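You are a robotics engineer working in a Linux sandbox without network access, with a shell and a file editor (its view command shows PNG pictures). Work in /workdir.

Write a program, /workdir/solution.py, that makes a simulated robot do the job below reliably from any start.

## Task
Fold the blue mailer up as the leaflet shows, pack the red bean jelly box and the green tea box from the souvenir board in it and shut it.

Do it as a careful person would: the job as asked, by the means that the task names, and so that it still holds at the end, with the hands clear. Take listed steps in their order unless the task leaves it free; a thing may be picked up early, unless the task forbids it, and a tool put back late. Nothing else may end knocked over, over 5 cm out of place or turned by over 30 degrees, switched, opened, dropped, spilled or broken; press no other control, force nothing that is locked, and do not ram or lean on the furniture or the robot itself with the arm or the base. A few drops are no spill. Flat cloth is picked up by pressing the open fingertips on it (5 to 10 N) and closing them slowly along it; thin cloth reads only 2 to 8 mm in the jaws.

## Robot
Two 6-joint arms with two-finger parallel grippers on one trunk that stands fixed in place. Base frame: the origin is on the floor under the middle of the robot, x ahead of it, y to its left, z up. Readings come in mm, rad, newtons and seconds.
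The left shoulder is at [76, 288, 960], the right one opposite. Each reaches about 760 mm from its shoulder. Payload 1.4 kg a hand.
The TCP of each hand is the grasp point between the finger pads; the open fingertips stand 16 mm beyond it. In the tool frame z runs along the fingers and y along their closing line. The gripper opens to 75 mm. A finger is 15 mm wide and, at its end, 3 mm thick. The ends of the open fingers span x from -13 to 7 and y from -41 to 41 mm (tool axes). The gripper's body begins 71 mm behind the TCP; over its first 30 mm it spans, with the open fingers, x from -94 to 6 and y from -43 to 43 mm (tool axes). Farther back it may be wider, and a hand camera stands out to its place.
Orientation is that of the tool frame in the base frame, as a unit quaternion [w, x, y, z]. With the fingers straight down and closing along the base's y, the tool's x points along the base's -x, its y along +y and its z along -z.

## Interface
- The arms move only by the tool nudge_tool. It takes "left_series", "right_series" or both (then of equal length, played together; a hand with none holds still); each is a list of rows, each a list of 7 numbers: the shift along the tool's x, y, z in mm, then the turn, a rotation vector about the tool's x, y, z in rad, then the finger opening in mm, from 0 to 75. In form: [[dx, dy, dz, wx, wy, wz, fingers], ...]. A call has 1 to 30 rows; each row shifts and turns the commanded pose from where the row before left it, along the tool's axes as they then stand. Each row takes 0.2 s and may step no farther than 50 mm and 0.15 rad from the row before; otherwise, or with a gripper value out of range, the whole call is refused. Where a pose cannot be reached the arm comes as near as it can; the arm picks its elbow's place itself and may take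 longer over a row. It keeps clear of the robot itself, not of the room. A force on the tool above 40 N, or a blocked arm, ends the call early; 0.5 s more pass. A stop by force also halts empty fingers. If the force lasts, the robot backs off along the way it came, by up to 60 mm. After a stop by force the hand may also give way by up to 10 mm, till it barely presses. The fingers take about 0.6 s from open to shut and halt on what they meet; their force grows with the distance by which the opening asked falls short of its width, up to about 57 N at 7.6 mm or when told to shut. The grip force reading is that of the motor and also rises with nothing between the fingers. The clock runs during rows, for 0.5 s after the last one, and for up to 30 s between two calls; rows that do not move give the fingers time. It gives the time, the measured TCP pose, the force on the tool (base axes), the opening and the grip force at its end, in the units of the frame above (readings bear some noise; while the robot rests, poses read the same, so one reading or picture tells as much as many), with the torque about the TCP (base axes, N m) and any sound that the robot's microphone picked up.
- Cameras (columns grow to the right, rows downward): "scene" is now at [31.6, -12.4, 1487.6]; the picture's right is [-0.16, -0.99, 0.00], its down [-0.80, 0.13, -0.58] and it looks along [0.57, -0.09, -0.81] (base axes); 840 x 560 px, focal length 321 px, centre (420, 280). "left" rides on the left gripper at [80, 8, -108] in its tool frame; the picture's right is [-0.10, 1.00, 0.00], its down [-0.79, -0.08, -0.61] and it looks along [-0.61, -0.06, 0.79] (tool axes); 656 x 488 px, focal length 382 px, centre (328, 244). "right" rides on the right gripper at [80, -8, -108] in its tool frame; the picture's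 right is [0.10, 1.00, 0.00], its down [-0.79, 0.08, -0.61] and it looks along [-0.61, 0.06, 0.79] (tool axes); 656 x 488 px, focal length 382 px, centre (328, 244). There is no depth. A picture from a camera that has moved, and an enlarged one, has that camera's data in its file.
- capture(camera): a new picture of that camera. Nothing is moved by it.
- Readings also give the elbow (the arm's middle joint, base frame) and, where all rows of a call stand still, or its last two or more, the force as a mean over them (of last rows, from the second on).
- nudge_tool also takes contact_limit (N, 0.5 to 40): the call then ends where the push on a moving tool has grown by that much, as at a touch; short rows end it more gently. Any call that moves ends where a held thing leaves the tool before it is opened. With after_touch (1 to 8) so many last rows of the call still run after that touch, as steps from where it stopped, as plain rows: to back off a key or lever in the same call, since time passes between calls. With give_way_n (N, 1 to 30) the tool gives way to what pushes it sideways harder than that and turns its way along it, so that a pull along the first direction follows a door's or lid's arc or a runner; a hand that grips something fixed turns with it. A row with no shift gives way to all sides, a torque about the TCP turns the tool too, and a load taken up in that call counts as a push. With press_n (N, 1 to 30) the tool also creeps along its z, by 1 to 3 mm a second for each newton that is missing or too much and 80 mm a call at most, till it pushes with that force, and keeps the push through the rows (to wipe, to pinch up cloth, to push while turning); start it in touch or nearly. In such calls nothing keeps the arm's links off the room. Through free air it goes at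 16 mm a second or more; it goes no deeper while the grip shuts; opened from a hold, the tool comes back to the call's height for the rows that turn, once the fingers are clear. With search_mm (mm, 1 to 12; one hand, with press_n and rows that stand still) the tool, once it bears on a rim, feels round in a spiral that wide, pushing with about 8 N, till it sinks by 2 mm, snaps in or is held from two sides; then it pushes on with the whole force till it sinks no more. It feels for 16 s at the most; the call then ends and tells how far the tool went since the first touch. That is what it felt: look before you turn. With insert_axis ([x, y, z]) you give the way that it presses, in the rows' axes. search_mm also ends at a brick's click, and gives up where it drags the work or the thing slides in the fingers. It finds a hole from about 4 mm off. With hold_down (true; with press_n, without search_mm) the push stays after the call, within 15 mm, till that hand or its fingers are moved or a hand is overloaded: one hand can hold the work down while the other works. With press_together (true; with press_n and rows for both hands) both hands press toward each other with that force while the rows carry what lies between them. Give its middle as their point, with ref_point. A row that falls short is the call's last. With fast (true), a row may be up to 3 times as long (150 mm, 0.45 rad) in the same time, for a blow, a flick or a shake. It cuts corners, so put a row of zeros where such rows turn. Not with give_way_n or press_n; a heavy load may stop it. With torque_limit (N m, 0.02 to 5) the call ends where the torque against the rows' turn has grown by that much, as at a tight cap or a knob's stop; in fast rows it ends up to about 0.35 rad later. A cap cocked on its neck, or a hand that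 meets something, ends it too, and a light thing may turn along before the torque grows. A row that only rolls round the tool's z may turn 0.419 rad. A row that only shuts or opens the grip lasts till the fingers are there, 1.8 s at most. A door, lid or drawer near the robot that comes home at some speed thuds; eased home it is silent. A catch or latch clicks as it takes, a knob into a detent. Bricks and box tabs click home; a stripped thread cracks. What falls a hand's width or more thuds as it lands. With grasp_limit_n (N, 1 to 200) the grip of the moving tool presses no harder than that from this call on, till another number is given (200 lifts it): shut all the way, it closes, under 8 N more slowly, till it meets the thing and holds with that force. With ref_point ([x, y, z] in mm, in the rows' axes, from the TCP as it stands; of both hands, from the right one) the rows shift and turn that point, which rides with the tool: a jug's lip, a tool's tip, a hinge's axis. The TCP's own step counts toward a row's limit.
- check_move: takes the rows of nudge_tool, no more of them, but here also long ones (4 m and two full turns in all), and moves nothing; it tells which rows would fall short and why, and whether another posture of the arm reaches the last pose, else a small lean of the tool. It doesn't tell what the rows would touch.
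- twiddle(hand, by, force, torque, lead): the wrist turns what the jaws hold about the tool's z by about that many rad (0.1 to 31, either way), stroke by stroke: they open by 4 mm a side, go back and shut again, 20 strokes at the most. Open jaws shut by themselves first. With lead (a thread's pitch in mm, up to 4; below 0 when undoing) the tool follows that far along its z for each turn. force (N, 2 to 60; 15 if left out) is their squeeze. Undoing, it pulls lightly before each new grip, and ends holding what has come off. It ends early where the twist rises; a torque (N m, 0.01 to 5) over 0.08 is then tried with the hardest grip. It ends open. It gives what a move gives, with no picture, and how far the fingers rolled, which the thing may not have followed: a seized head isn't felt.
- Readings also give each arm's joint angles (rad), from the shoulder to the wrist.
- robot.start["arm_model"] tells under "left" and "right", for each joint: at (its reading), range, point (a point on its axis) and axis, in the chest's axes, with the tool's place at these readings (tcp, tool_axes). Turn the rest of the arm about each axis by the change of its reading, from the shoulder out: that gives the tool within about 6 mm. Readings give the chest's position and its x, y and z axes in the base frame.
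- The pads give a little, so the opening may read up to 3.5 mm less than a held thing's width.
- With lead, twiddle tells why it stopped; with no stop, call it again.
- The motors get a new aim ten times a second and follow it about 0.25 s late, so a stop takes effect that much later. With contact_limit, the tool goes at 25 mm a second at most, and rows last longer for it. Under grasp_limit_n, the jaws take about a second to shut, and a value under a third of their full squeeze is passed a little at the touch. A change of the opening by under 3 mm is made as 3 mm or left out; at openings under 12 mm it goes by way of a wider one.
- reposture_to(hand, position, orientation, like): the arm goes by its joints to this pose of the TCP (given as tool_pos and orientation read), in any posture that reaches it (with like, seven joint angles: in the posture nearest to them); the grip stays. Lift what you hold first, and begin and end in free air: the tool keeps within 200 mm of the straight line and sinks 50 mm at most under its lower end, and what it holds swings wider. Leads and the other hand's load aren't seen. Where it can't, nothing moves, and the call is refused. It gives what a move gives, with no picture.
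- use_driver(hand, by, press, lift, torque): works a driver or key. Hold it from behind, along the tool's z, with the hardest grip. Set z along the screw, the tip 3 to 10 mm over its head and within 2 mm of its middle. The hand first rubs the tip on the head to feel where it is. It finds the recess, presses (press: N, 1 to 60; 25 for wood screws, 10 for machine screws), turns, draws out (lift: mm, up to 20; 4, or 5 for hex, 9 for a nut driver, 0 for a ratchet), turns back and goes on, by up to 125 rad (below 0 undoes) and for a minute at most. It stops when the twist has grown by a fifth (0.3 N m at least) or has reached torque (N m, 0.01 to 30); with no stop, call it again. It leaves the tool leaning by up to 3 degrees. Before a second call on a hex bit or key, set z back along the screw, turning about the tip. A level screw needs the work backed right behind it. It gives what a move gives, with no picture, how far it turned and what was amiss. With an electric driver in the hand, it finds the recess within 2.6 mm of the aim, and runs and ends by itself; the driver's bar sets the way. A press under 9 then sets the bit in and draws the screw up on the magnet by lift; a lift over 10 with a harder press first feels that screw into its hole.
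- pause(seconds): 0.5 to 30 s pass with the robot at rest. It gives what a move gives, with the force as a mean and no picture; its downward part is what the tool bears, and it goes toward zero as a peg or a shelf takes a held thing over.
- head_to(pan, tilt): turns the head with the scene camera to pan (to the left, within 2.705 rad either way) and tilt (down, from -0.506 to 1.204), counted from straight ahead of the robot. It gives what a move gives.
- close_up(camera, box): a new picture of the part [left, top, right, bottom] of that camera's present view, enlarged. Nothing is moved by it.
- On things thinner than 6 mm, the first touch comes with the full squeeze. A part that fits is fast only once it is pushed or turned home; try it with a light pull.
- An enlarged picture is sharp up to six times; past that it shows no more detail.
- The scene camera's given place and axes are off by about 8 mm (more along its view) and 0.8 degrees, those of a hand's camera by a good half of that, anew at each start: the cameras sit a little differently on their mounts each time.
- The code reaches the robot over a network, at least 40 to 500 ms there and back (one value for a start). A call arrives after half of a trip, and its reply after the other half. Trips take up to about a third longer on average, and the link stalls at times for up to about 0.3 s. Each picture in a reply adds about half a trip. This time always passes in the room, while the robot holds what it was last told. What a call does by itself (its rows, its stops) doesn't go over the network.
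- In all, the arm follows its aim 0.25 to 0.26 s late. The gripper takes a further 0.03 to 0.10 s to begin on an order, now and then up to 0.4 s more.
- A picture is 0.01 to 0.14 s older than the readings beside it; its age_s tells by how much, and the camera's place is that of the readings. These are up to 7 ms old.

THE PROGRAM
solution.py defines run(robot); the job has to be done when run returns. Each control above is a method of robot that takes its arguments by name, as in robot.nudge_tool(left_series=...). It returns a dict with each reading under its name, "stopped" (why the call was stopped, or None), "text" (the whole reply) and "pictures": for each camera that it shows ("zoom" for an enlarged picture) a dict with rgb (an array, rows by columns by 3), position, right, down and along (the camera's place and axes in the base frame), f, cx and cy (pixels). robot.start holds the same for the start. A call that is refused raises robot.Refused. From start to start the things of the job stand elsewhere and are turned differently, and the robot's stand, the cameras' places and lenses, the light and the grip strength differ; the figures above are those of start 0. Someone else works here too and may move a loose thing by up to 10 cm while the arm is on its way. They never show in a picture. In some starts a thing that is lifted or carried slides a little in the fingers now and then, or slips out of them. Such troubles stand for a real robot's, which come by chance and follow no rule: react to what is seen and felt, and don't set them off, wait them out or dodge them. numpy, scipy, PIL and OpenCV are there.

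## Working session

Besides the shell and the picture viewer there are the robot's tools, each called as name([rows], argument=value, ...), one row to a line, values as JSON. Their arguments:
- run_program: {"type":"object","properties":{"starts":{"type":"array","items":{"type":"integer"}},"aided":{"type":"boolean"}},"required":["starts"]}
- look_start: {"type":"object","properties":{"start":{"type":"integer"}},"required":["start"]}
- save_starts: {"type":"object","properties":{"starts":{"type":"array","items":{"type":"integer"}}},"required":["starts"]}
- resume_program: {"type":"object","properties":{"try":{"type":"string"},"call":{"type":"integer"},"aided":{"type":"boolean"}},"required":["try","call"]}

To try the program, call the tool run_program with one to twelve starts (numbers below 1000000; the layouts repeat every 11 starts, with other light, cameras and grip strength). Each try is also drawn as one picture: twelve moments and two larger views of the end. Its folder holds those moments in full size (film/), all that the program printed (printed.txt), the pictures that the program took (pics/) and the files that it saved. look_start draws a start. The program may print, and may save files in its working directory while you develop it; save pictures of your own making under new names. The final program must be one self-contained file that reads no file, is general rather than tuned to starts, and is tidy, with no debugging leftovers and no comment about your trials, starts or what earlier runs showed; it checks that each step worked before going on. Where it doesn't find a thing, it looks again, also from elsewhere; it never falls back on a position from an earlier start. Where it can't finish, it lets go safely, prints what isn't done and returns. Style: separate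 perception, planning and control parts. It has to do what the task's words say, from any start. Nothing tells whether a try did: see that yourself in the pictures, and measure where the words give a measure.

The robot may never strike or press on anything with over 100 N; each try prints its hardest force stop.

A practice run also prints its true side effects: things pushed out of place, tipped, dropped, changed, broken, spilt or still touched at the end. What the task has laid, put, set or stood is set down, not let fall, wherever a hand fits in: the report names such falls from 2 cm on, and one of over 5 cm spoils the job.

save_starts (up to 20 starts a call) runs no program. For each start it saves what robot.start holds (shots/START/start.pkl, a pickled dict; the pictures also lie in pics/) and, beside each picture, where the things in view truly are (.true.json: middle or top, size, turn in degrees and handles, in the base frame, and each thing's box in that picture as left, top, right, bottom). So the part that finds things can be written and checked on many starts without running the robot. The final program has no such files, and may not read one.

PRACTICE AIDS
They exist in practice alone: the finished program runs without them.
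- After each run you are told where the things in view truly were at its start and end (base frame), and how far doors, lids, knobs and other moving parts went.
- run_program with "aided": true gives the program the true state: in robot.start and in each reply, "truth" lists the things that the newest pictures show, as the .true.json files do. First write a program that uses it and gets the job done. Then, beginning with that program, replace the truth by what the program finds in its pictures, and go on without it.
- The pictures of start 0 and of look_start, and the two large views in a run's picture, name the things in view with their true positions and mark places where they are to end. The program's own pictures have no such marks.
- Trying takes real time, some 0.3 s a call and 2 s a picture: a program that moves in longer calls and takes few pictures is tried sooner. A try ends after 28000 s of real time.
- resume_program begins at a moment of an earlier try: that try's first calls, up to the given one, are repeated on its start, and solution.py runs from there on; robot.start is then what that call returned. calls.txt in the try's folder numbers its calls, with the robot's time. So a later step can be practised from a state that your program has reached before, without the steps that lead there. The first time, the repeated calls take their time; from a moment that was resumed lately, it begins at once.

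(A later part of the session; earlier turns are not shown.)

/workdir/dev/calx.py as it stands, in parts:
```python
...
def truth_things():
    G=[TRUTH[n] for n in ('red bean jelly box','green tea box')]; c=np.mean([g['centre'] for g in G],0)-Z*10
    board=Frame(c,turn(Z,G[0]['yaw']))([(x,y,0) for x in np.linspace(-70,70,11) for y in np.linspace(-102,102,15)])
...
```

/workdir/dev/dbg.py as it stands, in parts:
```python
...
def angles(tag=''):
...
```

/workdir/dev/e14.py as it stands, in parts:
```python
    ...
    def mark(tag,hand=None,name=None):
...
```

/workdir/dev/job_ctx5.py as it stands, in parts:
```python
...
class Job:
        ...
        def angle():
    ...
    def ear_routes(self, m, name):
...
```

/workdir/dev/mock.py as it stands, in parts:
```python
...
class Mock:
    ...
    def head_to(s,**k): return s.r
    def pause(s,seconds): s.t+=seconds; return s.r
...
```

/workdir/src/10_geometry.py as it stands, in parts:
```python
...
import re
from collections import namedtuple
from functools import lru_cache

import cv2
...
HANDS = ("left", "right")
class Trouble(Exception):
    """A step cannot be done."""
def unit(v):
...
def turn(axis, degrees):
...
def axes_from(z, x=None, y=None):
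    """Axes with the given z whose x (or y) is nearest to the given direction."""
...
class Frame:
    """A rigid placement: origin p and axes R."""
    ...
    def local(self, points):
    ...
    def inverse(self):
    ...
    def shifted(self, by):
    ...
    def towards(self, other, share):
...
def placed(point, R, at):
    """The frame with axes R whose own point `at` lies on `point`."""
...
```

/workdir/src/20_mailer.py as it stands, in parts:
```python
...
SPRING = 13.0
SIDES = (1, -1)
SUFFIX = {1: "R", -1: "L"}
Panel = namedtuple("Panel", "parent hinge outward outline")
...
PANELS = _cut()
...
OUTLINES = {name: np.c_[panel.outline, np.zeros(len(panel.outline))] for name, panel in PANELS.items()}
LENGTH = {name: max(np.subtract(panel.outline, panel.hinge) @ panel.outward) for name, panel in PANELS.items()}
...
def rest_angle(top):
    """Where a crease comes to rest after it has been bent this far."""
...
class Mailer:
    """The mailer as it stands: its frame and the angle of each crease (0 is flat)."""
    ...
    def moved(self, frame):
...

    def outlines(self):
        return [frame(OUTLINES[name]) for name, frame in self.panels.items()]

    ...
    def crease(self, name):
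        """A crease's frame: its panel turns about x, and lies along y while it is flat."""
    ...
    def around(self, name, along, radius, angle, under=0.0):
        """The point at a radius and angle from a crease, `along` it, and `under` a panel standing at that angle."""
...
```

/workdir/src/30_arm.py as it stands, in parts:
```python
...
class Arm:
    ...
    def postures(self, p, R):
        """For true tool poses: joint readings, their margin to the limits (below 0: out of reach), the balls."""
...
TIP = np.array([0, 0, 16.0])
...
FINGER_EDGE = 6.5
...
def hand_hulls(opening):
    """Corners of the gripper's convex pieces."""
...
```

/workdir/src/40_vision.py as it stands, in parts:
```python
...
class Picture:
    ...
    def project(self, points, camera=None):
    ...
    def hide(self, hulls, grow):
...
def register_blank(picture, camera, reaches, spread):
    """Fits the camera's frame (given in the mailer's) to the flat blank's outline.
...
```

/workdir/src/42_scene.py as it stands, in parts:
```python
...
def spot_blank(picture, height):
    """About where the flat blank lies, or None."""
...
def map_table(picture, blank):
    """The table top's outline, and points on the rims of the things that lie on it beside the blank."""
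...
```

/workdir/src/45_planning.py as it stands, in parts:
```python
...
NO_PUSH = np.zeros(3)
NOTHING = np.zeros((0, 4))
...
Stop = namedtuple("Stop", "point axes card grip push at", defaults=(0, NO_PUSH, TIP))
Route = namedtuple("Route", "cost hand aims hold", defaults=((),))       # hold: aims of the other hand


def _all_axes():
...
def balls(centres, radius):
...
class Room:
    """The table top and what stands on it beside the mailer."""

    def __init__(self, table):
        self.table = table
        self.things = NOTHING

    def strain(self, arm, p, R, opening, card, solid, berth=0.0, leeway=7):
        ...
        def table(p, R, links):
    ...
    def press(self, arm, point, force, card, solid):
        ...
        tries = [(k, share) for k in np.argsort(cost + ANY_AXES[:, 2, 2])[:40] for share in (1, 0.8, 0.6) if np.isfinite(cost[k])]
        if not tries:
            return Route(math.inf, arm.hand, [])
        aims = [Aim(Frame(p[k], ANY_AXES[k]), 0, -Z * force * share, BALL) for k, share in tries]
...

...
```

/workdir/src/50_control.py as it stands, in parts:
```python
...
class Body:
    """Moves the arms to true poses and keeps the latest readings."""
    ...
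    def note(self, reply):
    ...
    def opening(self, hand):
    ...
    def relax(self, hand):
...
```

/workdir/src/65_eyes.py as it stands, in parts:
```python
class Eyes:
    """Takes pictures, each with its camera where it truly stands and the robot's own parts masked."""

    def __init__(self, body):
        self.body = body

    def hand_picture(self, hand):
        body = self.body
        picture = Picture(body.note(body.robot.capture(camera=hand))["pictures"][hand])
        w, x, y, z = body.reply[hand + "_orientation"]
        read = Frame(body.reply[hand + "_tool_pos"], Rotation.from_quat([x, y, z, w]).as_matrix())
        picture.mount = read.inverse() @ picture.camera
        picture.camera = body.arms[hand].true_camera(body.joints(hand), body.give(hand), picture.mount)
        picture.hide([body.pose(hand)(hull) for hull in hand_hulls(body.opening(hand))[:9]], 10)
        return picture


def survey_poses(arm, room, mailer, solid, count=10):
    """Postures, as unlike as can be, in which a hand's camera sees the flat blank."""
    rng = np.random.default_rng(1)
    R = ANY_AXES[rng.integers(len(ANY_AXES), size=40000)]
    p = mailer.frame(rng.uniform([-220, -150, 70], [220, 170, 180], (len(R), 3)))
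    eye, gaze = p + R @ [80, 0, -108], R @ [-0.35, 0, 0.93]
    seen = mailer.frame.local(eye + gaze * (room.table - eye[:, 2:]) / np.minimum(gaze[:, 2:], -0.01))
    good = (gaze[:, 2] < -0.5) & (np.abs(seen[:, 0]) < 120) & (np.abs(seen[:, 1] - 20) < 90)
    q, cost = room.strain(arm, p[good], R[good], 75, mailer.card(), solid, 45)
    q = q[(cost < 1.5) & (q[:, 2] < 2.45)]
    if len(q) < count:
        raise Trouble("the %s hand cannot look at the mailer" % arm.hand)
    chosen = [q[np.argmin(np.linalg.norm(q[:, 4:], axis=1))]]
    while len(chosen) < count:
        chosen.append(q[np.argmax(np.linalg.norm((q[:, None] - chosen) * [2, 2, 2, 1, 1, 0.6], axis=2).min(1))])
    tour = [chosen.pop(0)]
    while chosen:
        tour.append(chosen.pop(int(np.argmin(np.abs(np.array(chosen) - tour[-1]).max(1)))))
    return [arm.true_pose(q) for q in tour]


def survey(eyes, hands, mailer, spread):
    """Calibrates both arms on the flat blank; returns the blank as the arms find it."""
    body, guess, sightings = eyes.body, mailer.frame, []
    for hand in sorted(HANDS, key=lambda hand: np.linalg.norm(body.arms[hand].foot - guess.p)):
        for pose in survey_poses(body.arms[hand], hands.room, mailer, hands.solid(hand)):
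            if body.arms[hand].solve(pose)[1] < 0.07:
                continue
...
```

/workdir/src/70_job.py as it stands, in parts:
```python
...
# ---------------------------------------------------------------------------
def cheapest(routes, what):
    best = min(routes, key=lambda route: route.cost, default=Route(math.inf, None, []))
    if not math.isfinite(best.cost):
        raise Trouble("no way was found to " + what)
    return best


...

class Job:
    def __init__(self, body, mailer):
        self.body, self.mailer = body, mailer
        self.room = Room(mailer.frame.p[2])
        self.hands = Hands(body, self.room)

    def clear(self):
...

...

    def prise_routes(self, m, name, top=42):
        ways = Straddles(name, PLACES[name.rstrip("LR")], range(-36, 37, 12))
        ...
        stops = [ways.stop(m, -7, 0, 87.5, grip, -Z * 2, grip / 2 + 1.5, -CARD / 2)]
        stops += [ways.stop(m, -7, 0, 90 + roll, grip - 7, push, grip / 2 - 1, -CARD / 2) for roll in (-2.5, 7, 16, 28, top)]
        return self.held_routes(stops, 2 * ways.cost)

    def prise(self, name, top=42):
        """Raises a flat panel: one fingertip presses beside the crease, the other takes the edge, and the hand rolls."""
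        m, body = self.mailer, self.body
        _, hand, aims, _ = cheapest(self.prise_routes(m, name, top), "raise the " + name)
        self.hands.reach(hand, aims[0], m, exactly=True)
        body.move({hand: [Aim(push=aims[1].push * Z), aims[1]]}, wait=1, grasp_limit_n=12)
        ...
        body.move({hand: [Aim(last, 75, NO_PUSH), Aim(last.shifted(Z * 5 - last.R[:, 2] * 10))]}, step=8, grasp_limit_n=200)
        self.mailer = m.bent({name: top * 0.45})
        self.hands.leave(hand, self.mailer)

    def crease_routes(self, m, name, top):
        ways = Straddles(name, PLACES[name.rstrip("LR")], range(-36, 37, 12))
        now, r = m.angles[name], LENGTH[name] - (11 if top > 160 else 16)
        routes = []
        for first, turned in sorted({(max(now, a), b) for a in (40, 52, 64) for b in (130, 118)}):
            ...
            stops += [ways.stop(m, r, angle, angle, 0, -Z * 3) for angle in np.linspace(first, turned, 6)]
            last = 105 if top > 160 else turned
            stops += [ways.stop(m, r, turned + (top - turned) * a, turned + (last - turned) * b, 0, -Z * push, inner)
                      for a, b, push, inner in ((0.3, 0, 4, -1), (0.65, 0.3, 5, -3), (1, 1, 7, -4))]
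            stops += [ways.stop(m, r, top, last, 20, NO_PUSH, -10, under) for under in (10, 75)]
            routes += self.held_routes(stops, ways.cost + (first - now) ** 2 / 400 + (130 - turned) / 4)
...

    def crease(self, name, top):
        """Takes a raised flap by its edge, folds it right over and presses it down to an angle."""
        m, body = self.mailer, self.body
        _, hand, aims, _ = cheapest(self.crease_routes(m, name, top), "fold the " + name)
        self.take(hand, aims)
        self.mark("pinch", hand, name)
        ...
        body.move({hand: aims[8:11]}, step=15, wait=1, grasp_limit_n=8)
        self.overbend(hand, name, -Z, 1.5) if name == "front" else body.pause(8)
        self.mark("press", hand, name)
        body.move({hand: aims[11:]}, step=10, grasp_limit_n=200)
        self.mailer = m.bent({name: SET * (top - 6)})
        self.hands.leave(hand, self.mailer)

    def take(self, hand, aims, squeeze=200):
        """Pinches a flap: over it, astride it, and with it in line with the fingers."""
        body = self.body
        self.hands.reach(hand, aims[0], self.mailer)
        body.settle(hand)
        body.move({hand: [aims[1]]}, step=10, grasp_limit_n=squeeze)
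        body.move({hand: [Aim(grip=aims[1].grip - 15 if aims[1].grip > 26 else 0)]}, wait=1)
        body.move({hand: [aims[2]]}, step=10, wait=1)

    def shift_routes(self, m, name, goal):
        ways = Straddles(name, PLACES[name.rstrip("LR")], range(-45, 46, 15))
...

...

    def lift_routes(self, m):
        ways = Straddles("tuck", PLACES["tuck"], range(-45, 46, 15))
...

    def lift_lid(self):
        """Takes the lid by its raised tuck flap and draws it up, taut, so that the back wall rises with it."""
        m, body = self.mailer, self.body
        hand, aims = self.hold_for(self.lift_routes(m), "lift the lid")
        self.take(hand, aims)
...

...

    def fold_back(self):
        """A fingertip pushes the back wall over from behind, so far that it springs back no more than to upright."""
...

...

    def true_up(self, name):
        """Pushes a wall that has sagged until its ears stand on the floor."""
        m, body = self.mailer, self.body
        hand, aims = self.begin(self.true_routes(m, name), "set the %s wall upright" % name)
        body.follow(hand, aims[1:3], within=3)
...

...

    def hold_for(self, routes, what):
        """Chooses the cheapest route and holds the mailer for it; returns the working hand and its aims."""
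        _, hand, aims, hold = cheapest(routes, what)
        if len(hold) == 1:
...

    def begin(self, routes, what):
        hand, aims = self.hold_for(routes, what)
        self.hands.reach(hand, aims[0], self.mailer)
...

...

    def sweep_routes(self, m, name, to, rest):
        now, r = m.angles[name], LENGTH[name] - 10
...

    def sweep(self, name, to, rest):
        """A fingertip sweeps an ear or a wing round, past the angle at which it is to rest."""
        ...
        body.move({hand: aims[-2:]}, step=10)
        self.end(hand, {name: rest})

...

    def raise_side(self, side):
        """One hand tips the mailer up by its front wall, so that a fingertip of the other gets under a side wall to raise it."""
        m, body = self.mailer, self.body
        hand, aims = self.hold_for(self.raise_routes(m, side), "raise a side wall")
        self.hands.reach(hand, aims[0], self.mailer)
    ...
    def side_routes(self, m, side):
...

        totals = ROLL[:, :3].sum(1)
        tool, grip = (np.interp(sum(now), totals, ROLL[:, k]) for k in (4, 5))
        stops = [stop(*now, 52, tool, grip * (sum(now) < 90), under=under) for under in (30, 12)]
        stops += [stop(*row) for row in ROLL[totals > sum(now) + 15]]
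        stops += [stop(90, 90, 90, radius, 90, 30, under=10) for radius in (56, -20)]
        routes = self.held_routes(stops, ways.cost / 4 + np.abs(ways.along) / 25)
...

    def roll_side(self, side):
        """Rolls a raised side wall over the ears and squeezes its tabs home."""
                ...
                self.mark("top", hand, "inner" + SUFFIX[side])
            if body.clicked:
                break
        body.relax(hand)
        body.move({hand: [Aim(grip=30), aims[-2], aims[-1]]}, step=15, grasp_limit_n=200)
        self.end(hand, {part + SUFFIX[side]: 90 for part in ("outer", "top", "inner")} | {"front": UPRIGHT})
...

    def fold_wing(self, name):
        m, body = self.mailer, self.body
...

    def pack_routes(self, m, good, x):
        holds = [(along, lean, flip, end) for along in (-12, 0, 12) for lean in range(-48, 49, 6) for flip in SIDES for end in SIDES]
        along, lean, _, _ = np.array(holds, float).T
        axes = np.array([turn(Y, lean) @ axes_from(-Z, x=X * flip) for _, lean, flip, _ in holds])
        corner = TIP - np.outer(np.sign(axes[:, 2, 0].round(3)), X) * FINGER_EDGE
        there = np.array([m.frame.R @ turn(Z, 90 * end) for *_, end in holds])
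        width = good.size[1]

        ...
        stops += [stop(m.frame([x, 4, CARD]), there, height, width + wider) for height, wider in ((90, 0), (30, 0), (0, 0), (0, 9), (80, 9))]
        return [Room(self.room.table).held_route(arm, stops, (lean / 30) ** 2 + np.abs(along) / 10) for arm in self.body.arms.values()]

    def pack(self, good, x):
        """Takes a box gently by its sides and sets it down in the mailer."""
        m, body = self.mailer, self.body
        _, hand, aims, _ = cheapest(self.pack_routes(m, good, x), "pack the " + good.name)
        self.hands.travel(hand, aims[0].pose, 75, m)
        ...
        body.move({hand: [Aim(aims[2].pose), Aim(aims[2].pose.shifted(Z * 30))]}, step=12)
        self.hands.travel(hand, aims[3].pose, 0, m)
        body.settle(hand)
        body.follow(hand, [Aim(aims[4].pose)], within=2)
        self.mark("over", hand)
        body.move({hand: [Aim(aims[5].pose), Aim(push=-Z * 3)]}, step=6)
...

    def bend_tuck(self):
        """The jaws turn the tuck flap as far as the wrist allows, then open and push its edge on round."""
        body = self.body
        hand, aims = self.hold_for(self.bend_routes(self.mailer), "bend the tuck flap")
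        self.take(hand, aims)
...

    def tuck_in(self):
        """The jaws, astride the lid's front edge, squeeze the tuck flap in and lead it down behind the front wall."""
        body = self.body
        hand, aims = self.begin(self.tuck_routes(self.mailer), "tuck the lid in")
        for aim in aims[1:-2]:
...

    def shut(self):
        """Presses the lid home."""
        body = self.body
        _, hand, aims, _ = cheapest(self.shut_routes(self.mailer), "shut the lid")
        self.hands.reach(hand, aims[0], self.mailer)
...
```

```bash
cd /workdir && cp -r src dev/src_ctx10a && python - <<'E'
import re
def sub(p,*pairs):
    s=open(p).read()
    for a,b in pairs:
        assert s.count(a)==1,(a,s.count(a))
        s=s.replace(a,b)
    open(p,'w').write(s)
sub('src/45_planning.py',('''    def __init__(self, table):
        self.table = table
        self.things = NOTHING
''','''    def __init__(self, table, outline=((0, -900), (900, -900), (900, 900), (0, 900))):
        self.table, self.outline = table, np.array(outline, np.float32)
        self.things = NOTHING

    def support(self, points):
        """How far inside the table's edge these points lie, at least."""
        return min(cv2.pointPolygonTest(self.outline, (float(x), float(y)), True) for x, y, _ in np.atleast_2d(points))

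    def clearance(self, points):
        """How far these points are from the things on the table."""
        return np.min(cKDTree(points).query(self.things[:, :3])[0] - self.things[:, 3], initial=100)
'''),('''        if not tries:
''','''        if not tries or self.support(point) < 8:
'''),('''Route = namedtuple("Route", "cost hand aims hold", defaults=((),))       # hold: aims of the other hand
''','''Route = namedtuple("Route", "cost hand aims hold", defaults=((),))       # hold: aims of the other hand
NO_ROUTE = Route(math.inf, None, [])
'''))
sub('src/70_job.py',('''def cheapest(routes, what):
    best = min(routes, key=lambda route: route.cost, default=Route(math.inf, None, []))
    if not math.isfinite(best.cost):
        raise Trouble("no way was found to " + what)
    return best
''','''def cheapest(routes):
    return min(routes, key=lambda route: route.cost, default=NO_ROUTE)
'''),('''class Job:
    def __init__(self, body, mailer):
        self.body, self.mailer = body, mailer
        self.room = Room(mailer.frame.p[2])
        self.hands = Hands(body, self.room)
''','''class Skills:
    """What the hands can do with the mailer. Each skill has a planner, which lists routes, and carries out one route."""

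    def __init__(self, hands, mailer):
        self.hands, self.body, self.room = hands, hands.body, hands.room
        self.mailer = mailer
        self.latched = set()
        self.parting = []
'''),
('''        return self.held_routes(stops, 2 * ways.cost)

    def prise(self, name, top=42):''','''        return self.held_routes(stops, np.where([self.room.support(spot) > 5 for spot in stops[0].point], 2 * ways.cost, np.inf))

    def prise(self, route, name):'''),
('def prise_routes(self, m, name, top=42):','def prise_routes(self, m, name):'),('(-2.5, 7, 16, 28, top)','(-2.5, 7, 16, 28, 42)'),('top * 0.45','19'),
('cheapest(self.prise_routes(m, name, top), "raise the " + name)','route'),
('''    def crease_routes(self, m, name, top):
        ways = Straddles(name, PLACES[name.rstrip("LR")], range(-36, 37, 12))
        now, r = m.angles[name], LENGTH[name] - (11 if top > 160 else 16)
''','''    def front_routes(self, m, top=140):
        ways = Straddles("front", PLACES["front"], range(-36, 37, 12))
        now, r = m.angles["front"], LENGTH["front"] - 16
'''),('''            last = 105 if top > 160 else turned
            stops += [ways.stop(m, r, turned + (top - turned) * a, turned + (last - turned) * b, 0, -Z * push, inner)
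                      for a, b, push, inner in ((0.3, 0, 4, -1), (0.65, 0.3, 5, -3), (1, 1, 7, -4))]
            stops += [ways.stop(m, r, top, last, 20,''','''            stops += [ways.stop(m, r, turned + (top - turned) * share, turned, 0, -Z * push, inner)
                      for share, push, inner in ((0.3, 4, -1), (0.65, 5, -3), (1, 7, -4))]
            stops += [ways.stop(m, r, top, turned, 20,'''),
('''    def crease(self, name, top):
        """Takes a raised flap by its edge, folds it right over and presses it down to an angle."""
        m, body = self.mailer, self.body
        _, hand, aims, _ = cheapest(self.crease_routes(m, name, top), "fold the " + name)
''','''    def fold_front(self, route, name="front"):
        """Takes the raised front wall by its edge, folds it right over and presses it down."""
        m, body = self.mailer, self.body
        _, hand, aims, _ = route
'''),(' if name == "front" else body.pause(8)',''),('SET * (top - 6)','78'),
('def lift_lid(self):','def lift_lid(self, route):'),('''        m, body = self.mailer, self.body
        hand, aims = self.hold_for(self.lift_routes(m), "lift the lid")''','''        body = self.body
        hand, aims = self.hold_for(route)'''),
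('def fold_back(self):','def fold_back(self, route):'),('def true_up(self, name):','def true_up(self, route, name):'),
('''    def hold_for(self, routes, what):
        """Chooses the cheapest route and holds the mailer for it; returns the working hand and its aims."""
        _, hand, aims, hold = cheapest(routes, what)''','''    def hold_for(self, route):
        """Holds the mailer for a route; returns the working hand and its aims."""
        _, hand, aims, hold = route'''),
('''    def begin(self, routes, what):
        hand, aims = self.hold_for(routes, what)''','''    def begin(self, route):
        hand, aims = self.hold_for(route)'''),
('def sweep_routes(self, m, name, to, rest):','def ear_routes(self, m, name, to=143, rest=86):'),
('''    def sweep(self, name, to, rest):''','''    def sweep(self, route, name):'''),('self.end(hand, {name: rest})','self.end(hand, {name: 98 if name.startswith("wing") else 88})'),
('def raise_side(self, side):','def raise_side(self, route, side):'),('def roll_side(self, side):','def roll_side(self, route, side):'),
('self.hold_for(self.raise_routes(m, side), "raise a side wall")','self.hold_for(route)'),
('def bend_tuck(self):','def bend_tuck(self, route):'),('self.hold_for(self.bend_routes(self.mailer), "bend the tuck flap")','self.hold_for(route)'),
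('def tuck_in(self):','def tuck_in(self, route):'),('self.begin(self.tuck_routes(self.mailer), "tuck the lid in")','self.begin(route)'),
('def shut(self):','def shut(self, route):'),('cheapest(self.shut_routes(self.mailer), "shut the lid")','route'),
('def pack(self, good, x):','def pack(self, route, good, x):'),('cheapest(self.pack_routes(m, good, x), "pack the " + good.name)','route'),
('''        totals = ROLL[:, :3].sum(1)
        tool, grip = (np.interp(sum(now), totals, ROLL[:, k]) for k in (4, 5))
        stops = [stop(*now, 52, tool, grip * (sum(now) < 90), under=under) for under in (30, 12)]
        stops += [stop(*row) for row in ROLL[totals > sum(now) + 15]]
''','''        curl, curls = now[1] + now[2], ROLL[:, 1] + ROLL[:, 2]
        if curl < 45:
            stops = [stop(*now, 52, 66, 0, under=under) for under in (30, 12)]
            stops += [stop(*row) for row in ROLL[ROLL[:, 0] + curls > sum(now) + 15]]
        else:
            radius, tool, grip = (np.interp(curl, curls, ROLL[:, k]) for k in (3, 4, 5))
            stops = [stop(wall, *now[1:], radius, tool - 0.8 * (90 - wall), min(grip + 6, 75), under=5) for wall in np.linspace(now[0], 90, 3)]
            stops.insert(0, stops[0]._replace(at=stops[0].at + Z * curl / 2.5))
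            stops += [stop(*row) for row in ROLL[curls > curl + 10]]
'''),
('''            if body.clicked:
                break
''','''            if body.clicked:
                self.latched.add(side)
                break
'''))
s=open('src/70_job.py').read()
s=re.sub(r'        m, body = self.mailer, self.body\n        hand, aims = self.begin\(self\.\w+_routes\(.*\n','        body = self.body\n        hand, aims = self.begin(route)\n',s)
a=s.index('    def fold_wing('); b=s.index('    def pack_routes'); s=s[:a]+s[b:]
a=s.index('    def shift_routes('); b=s.index('    def lift_routes')
s=s[:a]+'''    def slide_way(self, m, goal):
        """Frames along which the mailer gets to a goal, in a bow round what lies in its way."""
        card, shares = m.frame.local(m.card().points), np.linspace(0, 1, 19)
        straight = [m.frame.towards(goal, share) for share in shares]
        wanted = np.interp(shares, (0, 0.5, 1), (self.room.clearance(m.frame(card)), 25, self.room.clearance(goal(card)))).clip(0, 25)

        def bowed(bow):
            return [frame.shifted(bow * 4 * share * (1 - share)) for frame, share in zip(straight, shares)]

        def cost(bow):
            return np.linalg.norm(bow) / 20 + max(max(0, least - self.room.clearance(frame(card))) + max(0, 60 - self.room.support(frame.p))
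                                                  for frame, least in zip(bowed(bow)[1:-1:2], wanted[1:-1:2]))

        return bowed(min([NO_PUSH] + [turn(Z, 45 * k) @ X * far for far in (30, 70, 120) for k in range(8)], key=cost))

    def slide_routes(self, m, name, frames):
        ways = Straddles(name, PLACES[name.rstrip("LR")], range(-45, 46, 15))
        now, r = m.angles[name], LENGTH[name] - 22
        routes = []
        for first, last in sorted({(max(now, a), max(now, b)) for a in (42, 65) for b in (42, 65, 88)}):
            rest = max(now, rest_angle(max(first, last)))
            stops = ways.astride(m, r, now, first)
            stops += [ways.stop(m.moved(frame), r, angle, angle, 0, -Z * 2) for frame, angle in zip(frames, np.linspace(first, last, len(frames)))]
            stops += ways.astride(m.moved(frames[-1]), r, rest, last)[::-1]
            routes += self.held_routes(stops, ways.cost / 2 + (first + last - 2 * now) / 30 + np.linalg.norm(PANELS[name].hinge) / 40)
        return routes

    def slide(self, goal):
        """Slides the mailer by a raised flap to another place, or as much of the way as one hold allows."""
        m = self.mailer
        way, plans = self.slide_way(m, goal), []
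        for frames, fine in ((way[::3], 0), (way[:13:2], 12), (way[:7], 24)):
            route = cheapest(route for name in m.handles() for route in self.slide_routes(m, name, frames))
            plans.append((route.cost + fine, route, frames[-1]))
            if route.cost < 15:
                break
        cost, (_, hand, aims, _), end = min(plans, key=lambda plan: plan[0])
        if not math.isfinite(cost):
            raise Trouble("no way was found to slide the mailer")
        self.take(hand, aims)
        self.mark("taken", hand)
        self.body.move({hand: aims[3:-2]}, step=20)
        self.body.settle(hand, 4, 2)
        self.mark("there", hand)
        self.mailer = m.moved(end)
        self.body.relax(hand)
        self.body.move({hand: [aims[-2]._replace(grip=aims[-2].grip - 12), *aims[-2:]]}, step=10)
        self.hands.leave(hand, self.mailer)

'''+s[b:]
a=s.index('    def pack_routes('); b=s.index('        width = good.size[1]')
s=s[:a]+'''    def pack_routes(self, m, good, x):
        along, lean, skew, tilt, flip, end = np.array(list(product((-12, 0, 12), range(-48, 49, 6), range(-20, 21, 10), (-8, 0, 8), SIDES, SIDES))).T
        axes = Rotation.from_euler("XZYZ", np.c_[tilt, skew, lean + 180, 90 + 90 * flip], degrees=True).as_matrix()
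        corner = TIP - np.outer(np.sign(axes[:, 2, 0].round(3)), X) * FINGER_EDGE - np.outer(np.abs(tilt) / 3, -Z)
        there = m.frame.R @ Rotation.from_euler("Z", 90 * end[:, None], degrees=True).as_matrix()
'''+s[b:]
s=s.replace('(lean / 30) ** 2 + np.abs(along) / 10) for arm in self.body.arms.values()]','cost) for arm in self.body.arms.values()]').replace('''        return [Room(self.room.table).held_route''','''        cost = (lean / 30) ** 2 + np.abs(along) / 10 + (skew / 10) ** 2 + np.abs(tilt) / 4
        return [Room(self.room.table).held_route''')
s=s.replace('''        body.settle(hand)
        body.follow(hand, aims[1:2], within=2)
''','''        body.settle(hand)
        self.mark("above", hand)
        body.follow(hand, aims[1:2], within=2)
''').replace('''        self.hands.travel(hand, aims[3].pose, 0, m)
        body.settle(hand)
''','''        self.hands.travel(hand, aims[3].pose, 0, m)
        body.settle(hand)
        self.mark("carried", hand)
''')
open('src/70_job.py','w').write(s.rstrip()+'\n\n\n')
sub('src/10_geometry.py',('from collections import namedtuple\nfrom functools import lru_cache\n','from collections import Counter, namedtuple\nfrom functools import lru_cache\nfrom itertools import product\n'))
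sub('src/20_mailer.py',('''    def outlines(self):''','''    def handles(self):
        """The flaps that stand up far enough from a flat panel to be pinched."""
        return [name for name in HANDLES if self.angles[name] > RAISED and self.crease(name).R[2, 2] > 0.99]

    def outlines(self):'''),('SIDES = (1, -1)\n','RAISED = 14.0\nHANDLES = ("front", "tuck", "wingL", "wingR")\nSIDES = (1, -1)\n'))
sub('src/65_eyes.py',('''        self.body = body

''','''        self.body = body
        self.askew = Frame()                # the scene camera's true frame in its given one
        self.whole = None

    def _scene(self, shot):
        picture = Picture(shot)
        picture.camera = picture.camera @ self.askew
        for hand, arm in self.body.arms.items():
            pose = self.body.pose(hand)
            links = [centre + GLOBE * 55 for centre in arm.postures(pose.p[None], pose.R[None])[2][0]]
            picture.hide(links + [arm.foot + GLOBE * 90] + [pose(hull) for hull in hand_hulls(self.body.opening(hand))], 6)
        return picture

    def scene_picture(self):
        self.whole = self._scene(self.body.note(self.body.robot.capture(camera="scene"))["pictures"]["scene"])
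        return self.whole

    def close_up(self, points, margin):
        """The part of the scene camera's view that holds these points, enlarged."""
        size = np.array(self.whole.hidden.shape[::-1])
        uv = self.whole.project((np.reshape(points, (-1, 1, 3)) + GLOBE * margin).reshape(-1, 3))
        half = size * np.clip((np.ptp(uv, axis=0) / size).max(), 1 / 6, 1) / 2
        middle = np.clip((uv.min(0) + uv.max(0)) / 2, half, size - half)
        box = [int(v) for v in (*(middle - half), *(middle + half))]
        return self._scene(self.body.note(self.body.robot.close_up(camera="scene", box=box))["pictures"]["zoom"])

    def view_of_blank(self, blank):
        """The scene camera's frame in the flat blank's, or None where the blank isn't about there."""
        picture = self.close_up(np.vstack(blank.outlines()), 45)
        camera, _, share = register_blank(picture, blank.frame.inverse() @ picture.camera, (25, 18, 12, 8, 5, 3, 3), np.array([30.0, 15]))
        return camera if share > 0.6 else None

    def find_blank(self):
        for head in (None, (0.3, 1.0), (-0.3, 1.0), (0.7, 0.9), (-0.7, 0.9)):
            if head:
                self.body.note(self.body.robot.head_to(pan=head[0], tilt=head[1]))
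                self.body.pause(1)
            frame = spot_blank(self.scene_picture(), USUAL_TABLE)
            camera = frame and self.view_of_blank(Mailer(frame))
            if camera:
                level = axes_from(Z, x=(self.whole.camera.R @ camera.R.T)[:, 0])
                return Mailer(placed(self.whole.camera.p, level, camera.p))
        raise Trouble("the flat mailer was not found")

    def align(self, camera):
        """Takes note of where the scene camera truly is."""
        self.askew = self.askew @ self.whole.camera.inverse() @ camera
        self.whole.camera = camera

'''),('class Eyes:','USUAL_TABLE = 740.0\nGLOBE = np.array([unit(v) for v in product((-1, 0, 1), repeat=3) if any(v)])\n\n\nclass Eyes:'))
E
cat > src/80_steps.py <<'E'
# ---------------------------------------------------------------------------
# The job: look, and do the first thing that is not yet as the leaflet shows
# ---------------------------------------------------------------------------
# Stations: where before the robot (x, y, turn) both arms get at the mailer best.
FACING, BROADSIDE, ASLANT = (420, 130, -28), (410, 100, -89), (405, 120, -62)
DETOURS = np.array(list(product(range(-45, 106, 15), range(-150, 201, 25), range(-28, 29, 7))))
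DETOUR_SCALE = np.array([50, 90, 14])
GOODS = {"red bean jelly box": -29, "green tea box": 29}            # where across the mailer each is to lie
TRIES = 7

Step = namedtuple("Step", "what station planner skill arguments", defaults=((),))


def get_ready(robot):
    """Finds the blank, calibrates the arms and the scene camera on it, and maps the table."""
    body = Body(robot)
    eyes, hands = Eyes(body), Hands(body, Room(USUAL_TABLE + 60))
    for hand in HANDS:
        hands.park(hand, Mailer(Frame()))
    for _ in range(3):
        seen = eyes.find_blank()
        before = eyes.view_of_blank(seen)
        hands.room = Room(seen.frame.p[2])
        hands.room.things = balls(map_table(eyes.whole, seen)[1] + Z * 25, 20)
        blank = survey(eyes, hands, seen, np.array([8, 8, 8, 1]))
        after = eyes.view_of_blank(seen)
        if before and after and np.abs(before.local(seen.frame.local(seen.card().points)) - after.local(seen.frame.local(seen.card().points))).max() < 4:
            eyes.align(blank.frame @ before.towards(after, 0.5))
            outline, rims = map_table(eyes.scene_picture(), blank)
            hands.room = Room(blank.frame.p[2], outline)
            hands.room.things = balls(rims + Z * 8, 0)
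            return Job(eyes, hands, blank)
    raise Trouble("the flat mailer did not lie still")


class Job(Skills):
    def __init__(self, eyes, hands, mailer):
        super().__init__(hands, mailer)
        self.eyes = eyes
        self.goods = {}
        self.tries, self.slides = Counter(), Counter()

    def wall_step(self):
        a = self.mailer.angles
        if not self.mailer.handles():
            name = min(HANDLES, key=lambda name: cheapest(self.prise_routes(self.mailer, name)).cost + 20 * HANDLES.index(name))
            return Step("raise the flap " + name, None, self.prise_routes, self.prise, (name,))
        for name in ("front", "tuck")[:1 + (a["back"] < 40)]:
            if a[name] <= RAISED and (name == "front" or a["back"] < 8):
                return Step("raise the flap " + name, FACING, self.prise_routes, self.prise, (name,))
        if a["back"] < 40:
            return Step("lift the lid", FACING, self.lift_routes, self.lift_lid)
        for wall, least, planner, skill in (("front", 64, self.front_routes, self.fold_front), ("back", 71, self.back_routes, self.fold_back)):
            if a[wall] < least and max(a[wall[0] + "earL"], a[wall[0] + "earR"]) < 30:
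                return Step("fold up the %s wall" % wall, FACING, planner, skill)
            if a[wall] < least - 4:
                return Step("set the %s wall upright" % wall, BROADSIDE, self.true_routes, self.true_up, (wall,))

    def side_step(self, sides):
        a = self.mailer.angles
        for name in (ear + SUFFIX[side] for ear in ("bear", "fear") for side in sides if a["outer" + SUFFIX[side]] < 30):
            if a[name] < 68:
                return Step("fold in the ear " + name, BROADSIDE, self.ear_routes, self.sweep, (name,))
        side = sides[0]
        if a["outer" + SUFFIX[side]] < 30:
            return Step("raise the side wall " + SUFFIX[side], BROADSIDE, self.raise_routes, self.raise_side, (side,))
        roll = Step("roll the side wall " + SUFFIX[side], BROADSIDE, self.side_routes, self.roll_side, (side,))
        upright = Step("set the back wall upright", BROADSIDE, self.true_routes, self.true_up, ("back",))
        return upright if len(sides) == 2 and a["back"] < 86 and self.tries[upright.what] < self.tries[roll.what] + 3 else roll

    def pack_step(self):
        for name, x in GOODS.items():
            if name in self.goods and np.any(np.abs(self.mailer.frame.local(self.goods[name].frame.p)) > (60, 30, 15)):
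                return Step("pack the " + name, ASLANT, self.pack_routes, self.pack, (self.goods[name], x))

    def lid_step(self):
        m = self.mailer
        a = m.angles
        _, y, z = m.frame.local(m.around("tuck", 0, LENGTH["tuck"], a["tuck"]))
        if y > -56 and z < 66:
            return Step("shut the lid", None, self.shut_routes, self.shut) if a["lid"] < 87 or not self.tries["shut the lid"] else None
        for name in ("wingL", "wingR"):
            if a[name] < 86 and a["lid"] < 20:
                return Step("fold in the lid's " + name, ASLANT, self.wing_routes, self.sweep, (name,))
        if a["tuck"] < 52:
            return Step("bend the tuck flap", ASLANT, self.bend_routes, self.bend_tuck)
        return Step("tuck the lid in", ASLANT, self.tuck_routes, self.tuck_in)

    def next_step(self):
        self.latched = {side for side in self.latched if self.mailer.angles["outer" + SUFFIX[side]] > 70}
        sides = [side for side in (-1, 1) if side not in self.latched]
        return (len(sides) == 2 and self.wall_step()) or (sides and self.side_step(sides)) or self.pack_step() or self.lid_step()

    def awkwardness(self, frame, card, spare):
        """A cost for the mailer's standing over the table's edge or close to other things."""
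        overhang = max(0, spare - 5 - self.room.support(frame(OUTLINES["floor"])))
        return (overhang / 8) ** 2 + (max(0, 1.5 * spare - self.room.clearance(frame(card))) / 8) ** 2

    def better_place(self, step, cost):
        """A frame near the step's station at which it costs clearly less, or None."""
        card = self.mailer.frame.local(self.mailer.card().points)
        detours = DETOURS / DETOUR_SCALE
        costs, weighed = (detours ** 2).sum(1), np.zeros(len(detours), bool)
        best, place, planned = cost - 2, None, 0
        while costs.min() + 4 < min(best, 40) and planned < (12 if place else 30):
            k = np.argmin(costs)
            x, y, yaw = step.station + DETOURS[k]
            frame = Frame([x, y, self.room.table], turn(Z, yaw))
            if not weighed[k]:
                costs[k], weighed[k] = costs[k] + self.awkwardness(frame, card, 22), True
                continue
            total = costs[k] + cheapest(step.planner(self.mailer.moved(frame), *step.arguments)).cost
            if total < best:
                best, place = total, frame
            costs[np.linalg.norm(detours - detours[k], axis=1) < 0.55], planned = np.inf, planned + 1
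        return place

    def attempt(self, step):
        """Does a step, or first slides the mailer to where the arms can do it."""
        m = self.mailer
        route = cheapest(step.planner(m, *step.arguments))
        cost = route.cost + self.awkwardness(m.frame, m.frame.local(m.card().points), 0)
        self.mark("STEP %s: %s %.1f %.1f" % (step.what, route.hand, route.cost, cost))
        if step.station and cost > 8 + 2 * self.slides[step.what] and self.slides[step.what] < TRIES:
            place = self.better_place(step, cost + 6 - 3 * self.slides[step.what])
            if place:
                self.slides[step.what] += 1
                self.slide(place)
                return
        self.tries[step.what] += 1
        if not math.isfinite(route.cost):
            raise Trouble("no way was found to " + step.what)
        step.skill(route, *step.arguments)

    def work(self):
        self.look()
        while step := self.next_step():
            if self.tries[step.what] >= TRIES:
                raise Trouble("could not " + step.what)
            try:
                self.attempt(step)
            except Trouble as trouble:
                print("Trying to %s: %s" % (step.what, trouble))
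                self.let_go()
            self.look()
E
grep -n "cheapest(" src/70_job.py
```

```text
4:def cheapest(routes):
170:            route = cheapest(route for name in m.handles() for route in self.slide_routes(m, name, frames))
```

```bash
cd /workdir && ls -la src && cat src/[1-9]*.py > tmp/all.py && python -m pyflakes tmp/all.py 2>&1 | head; python -m py_compile tmp/all.py && tail -5 src/80_steps.py; ls runs | tail -3
```

```text
total 120
drwxr-xr-x  2 agent agent  4096 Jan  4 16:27 .
drwxr-xr-x 10 agent agent  4096 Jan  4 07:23 ..
-rw-r--r--  1 agent agent  2265 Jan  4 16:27 10_geometry.py
-rw-r--r--  1 agent agent  7097 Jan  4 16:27 20_mailer.py
-rw-r--r--  1 agent agent  8467 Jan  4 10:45 30_arm.py
-rw-r--r--  1 agent agent  6371 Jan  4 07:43 40_vision.py
-rw-r--r--  1 agent agent  3012 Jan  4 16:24 42_scene.py
-rw-r--r--  1 agent agent 14155 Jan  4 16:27 45_planning.py
-rw-r--r--  1 agent agent  7945 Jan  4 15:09 50_control.py
-rw-r--r--  1 agent agent  1984 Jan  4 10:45 60_hands.py
-rw-r--r--  1 agent agent  5781 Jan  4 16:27 65_eyes.py
-rw-r--r--  1 agent agent 30741 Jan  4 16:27 70_job.py
-rw-r--r--  1 agent agent  7961 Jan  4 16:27 80_steps.py
python3.13: No module named pyflakes
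                self.attempt(step)
            except Trouble as trouble:
                print("Trying to %s: %s" % (step.what, trouble))
                self.let_go()
            self.look()
077_start10
078_start10
079_start10
```

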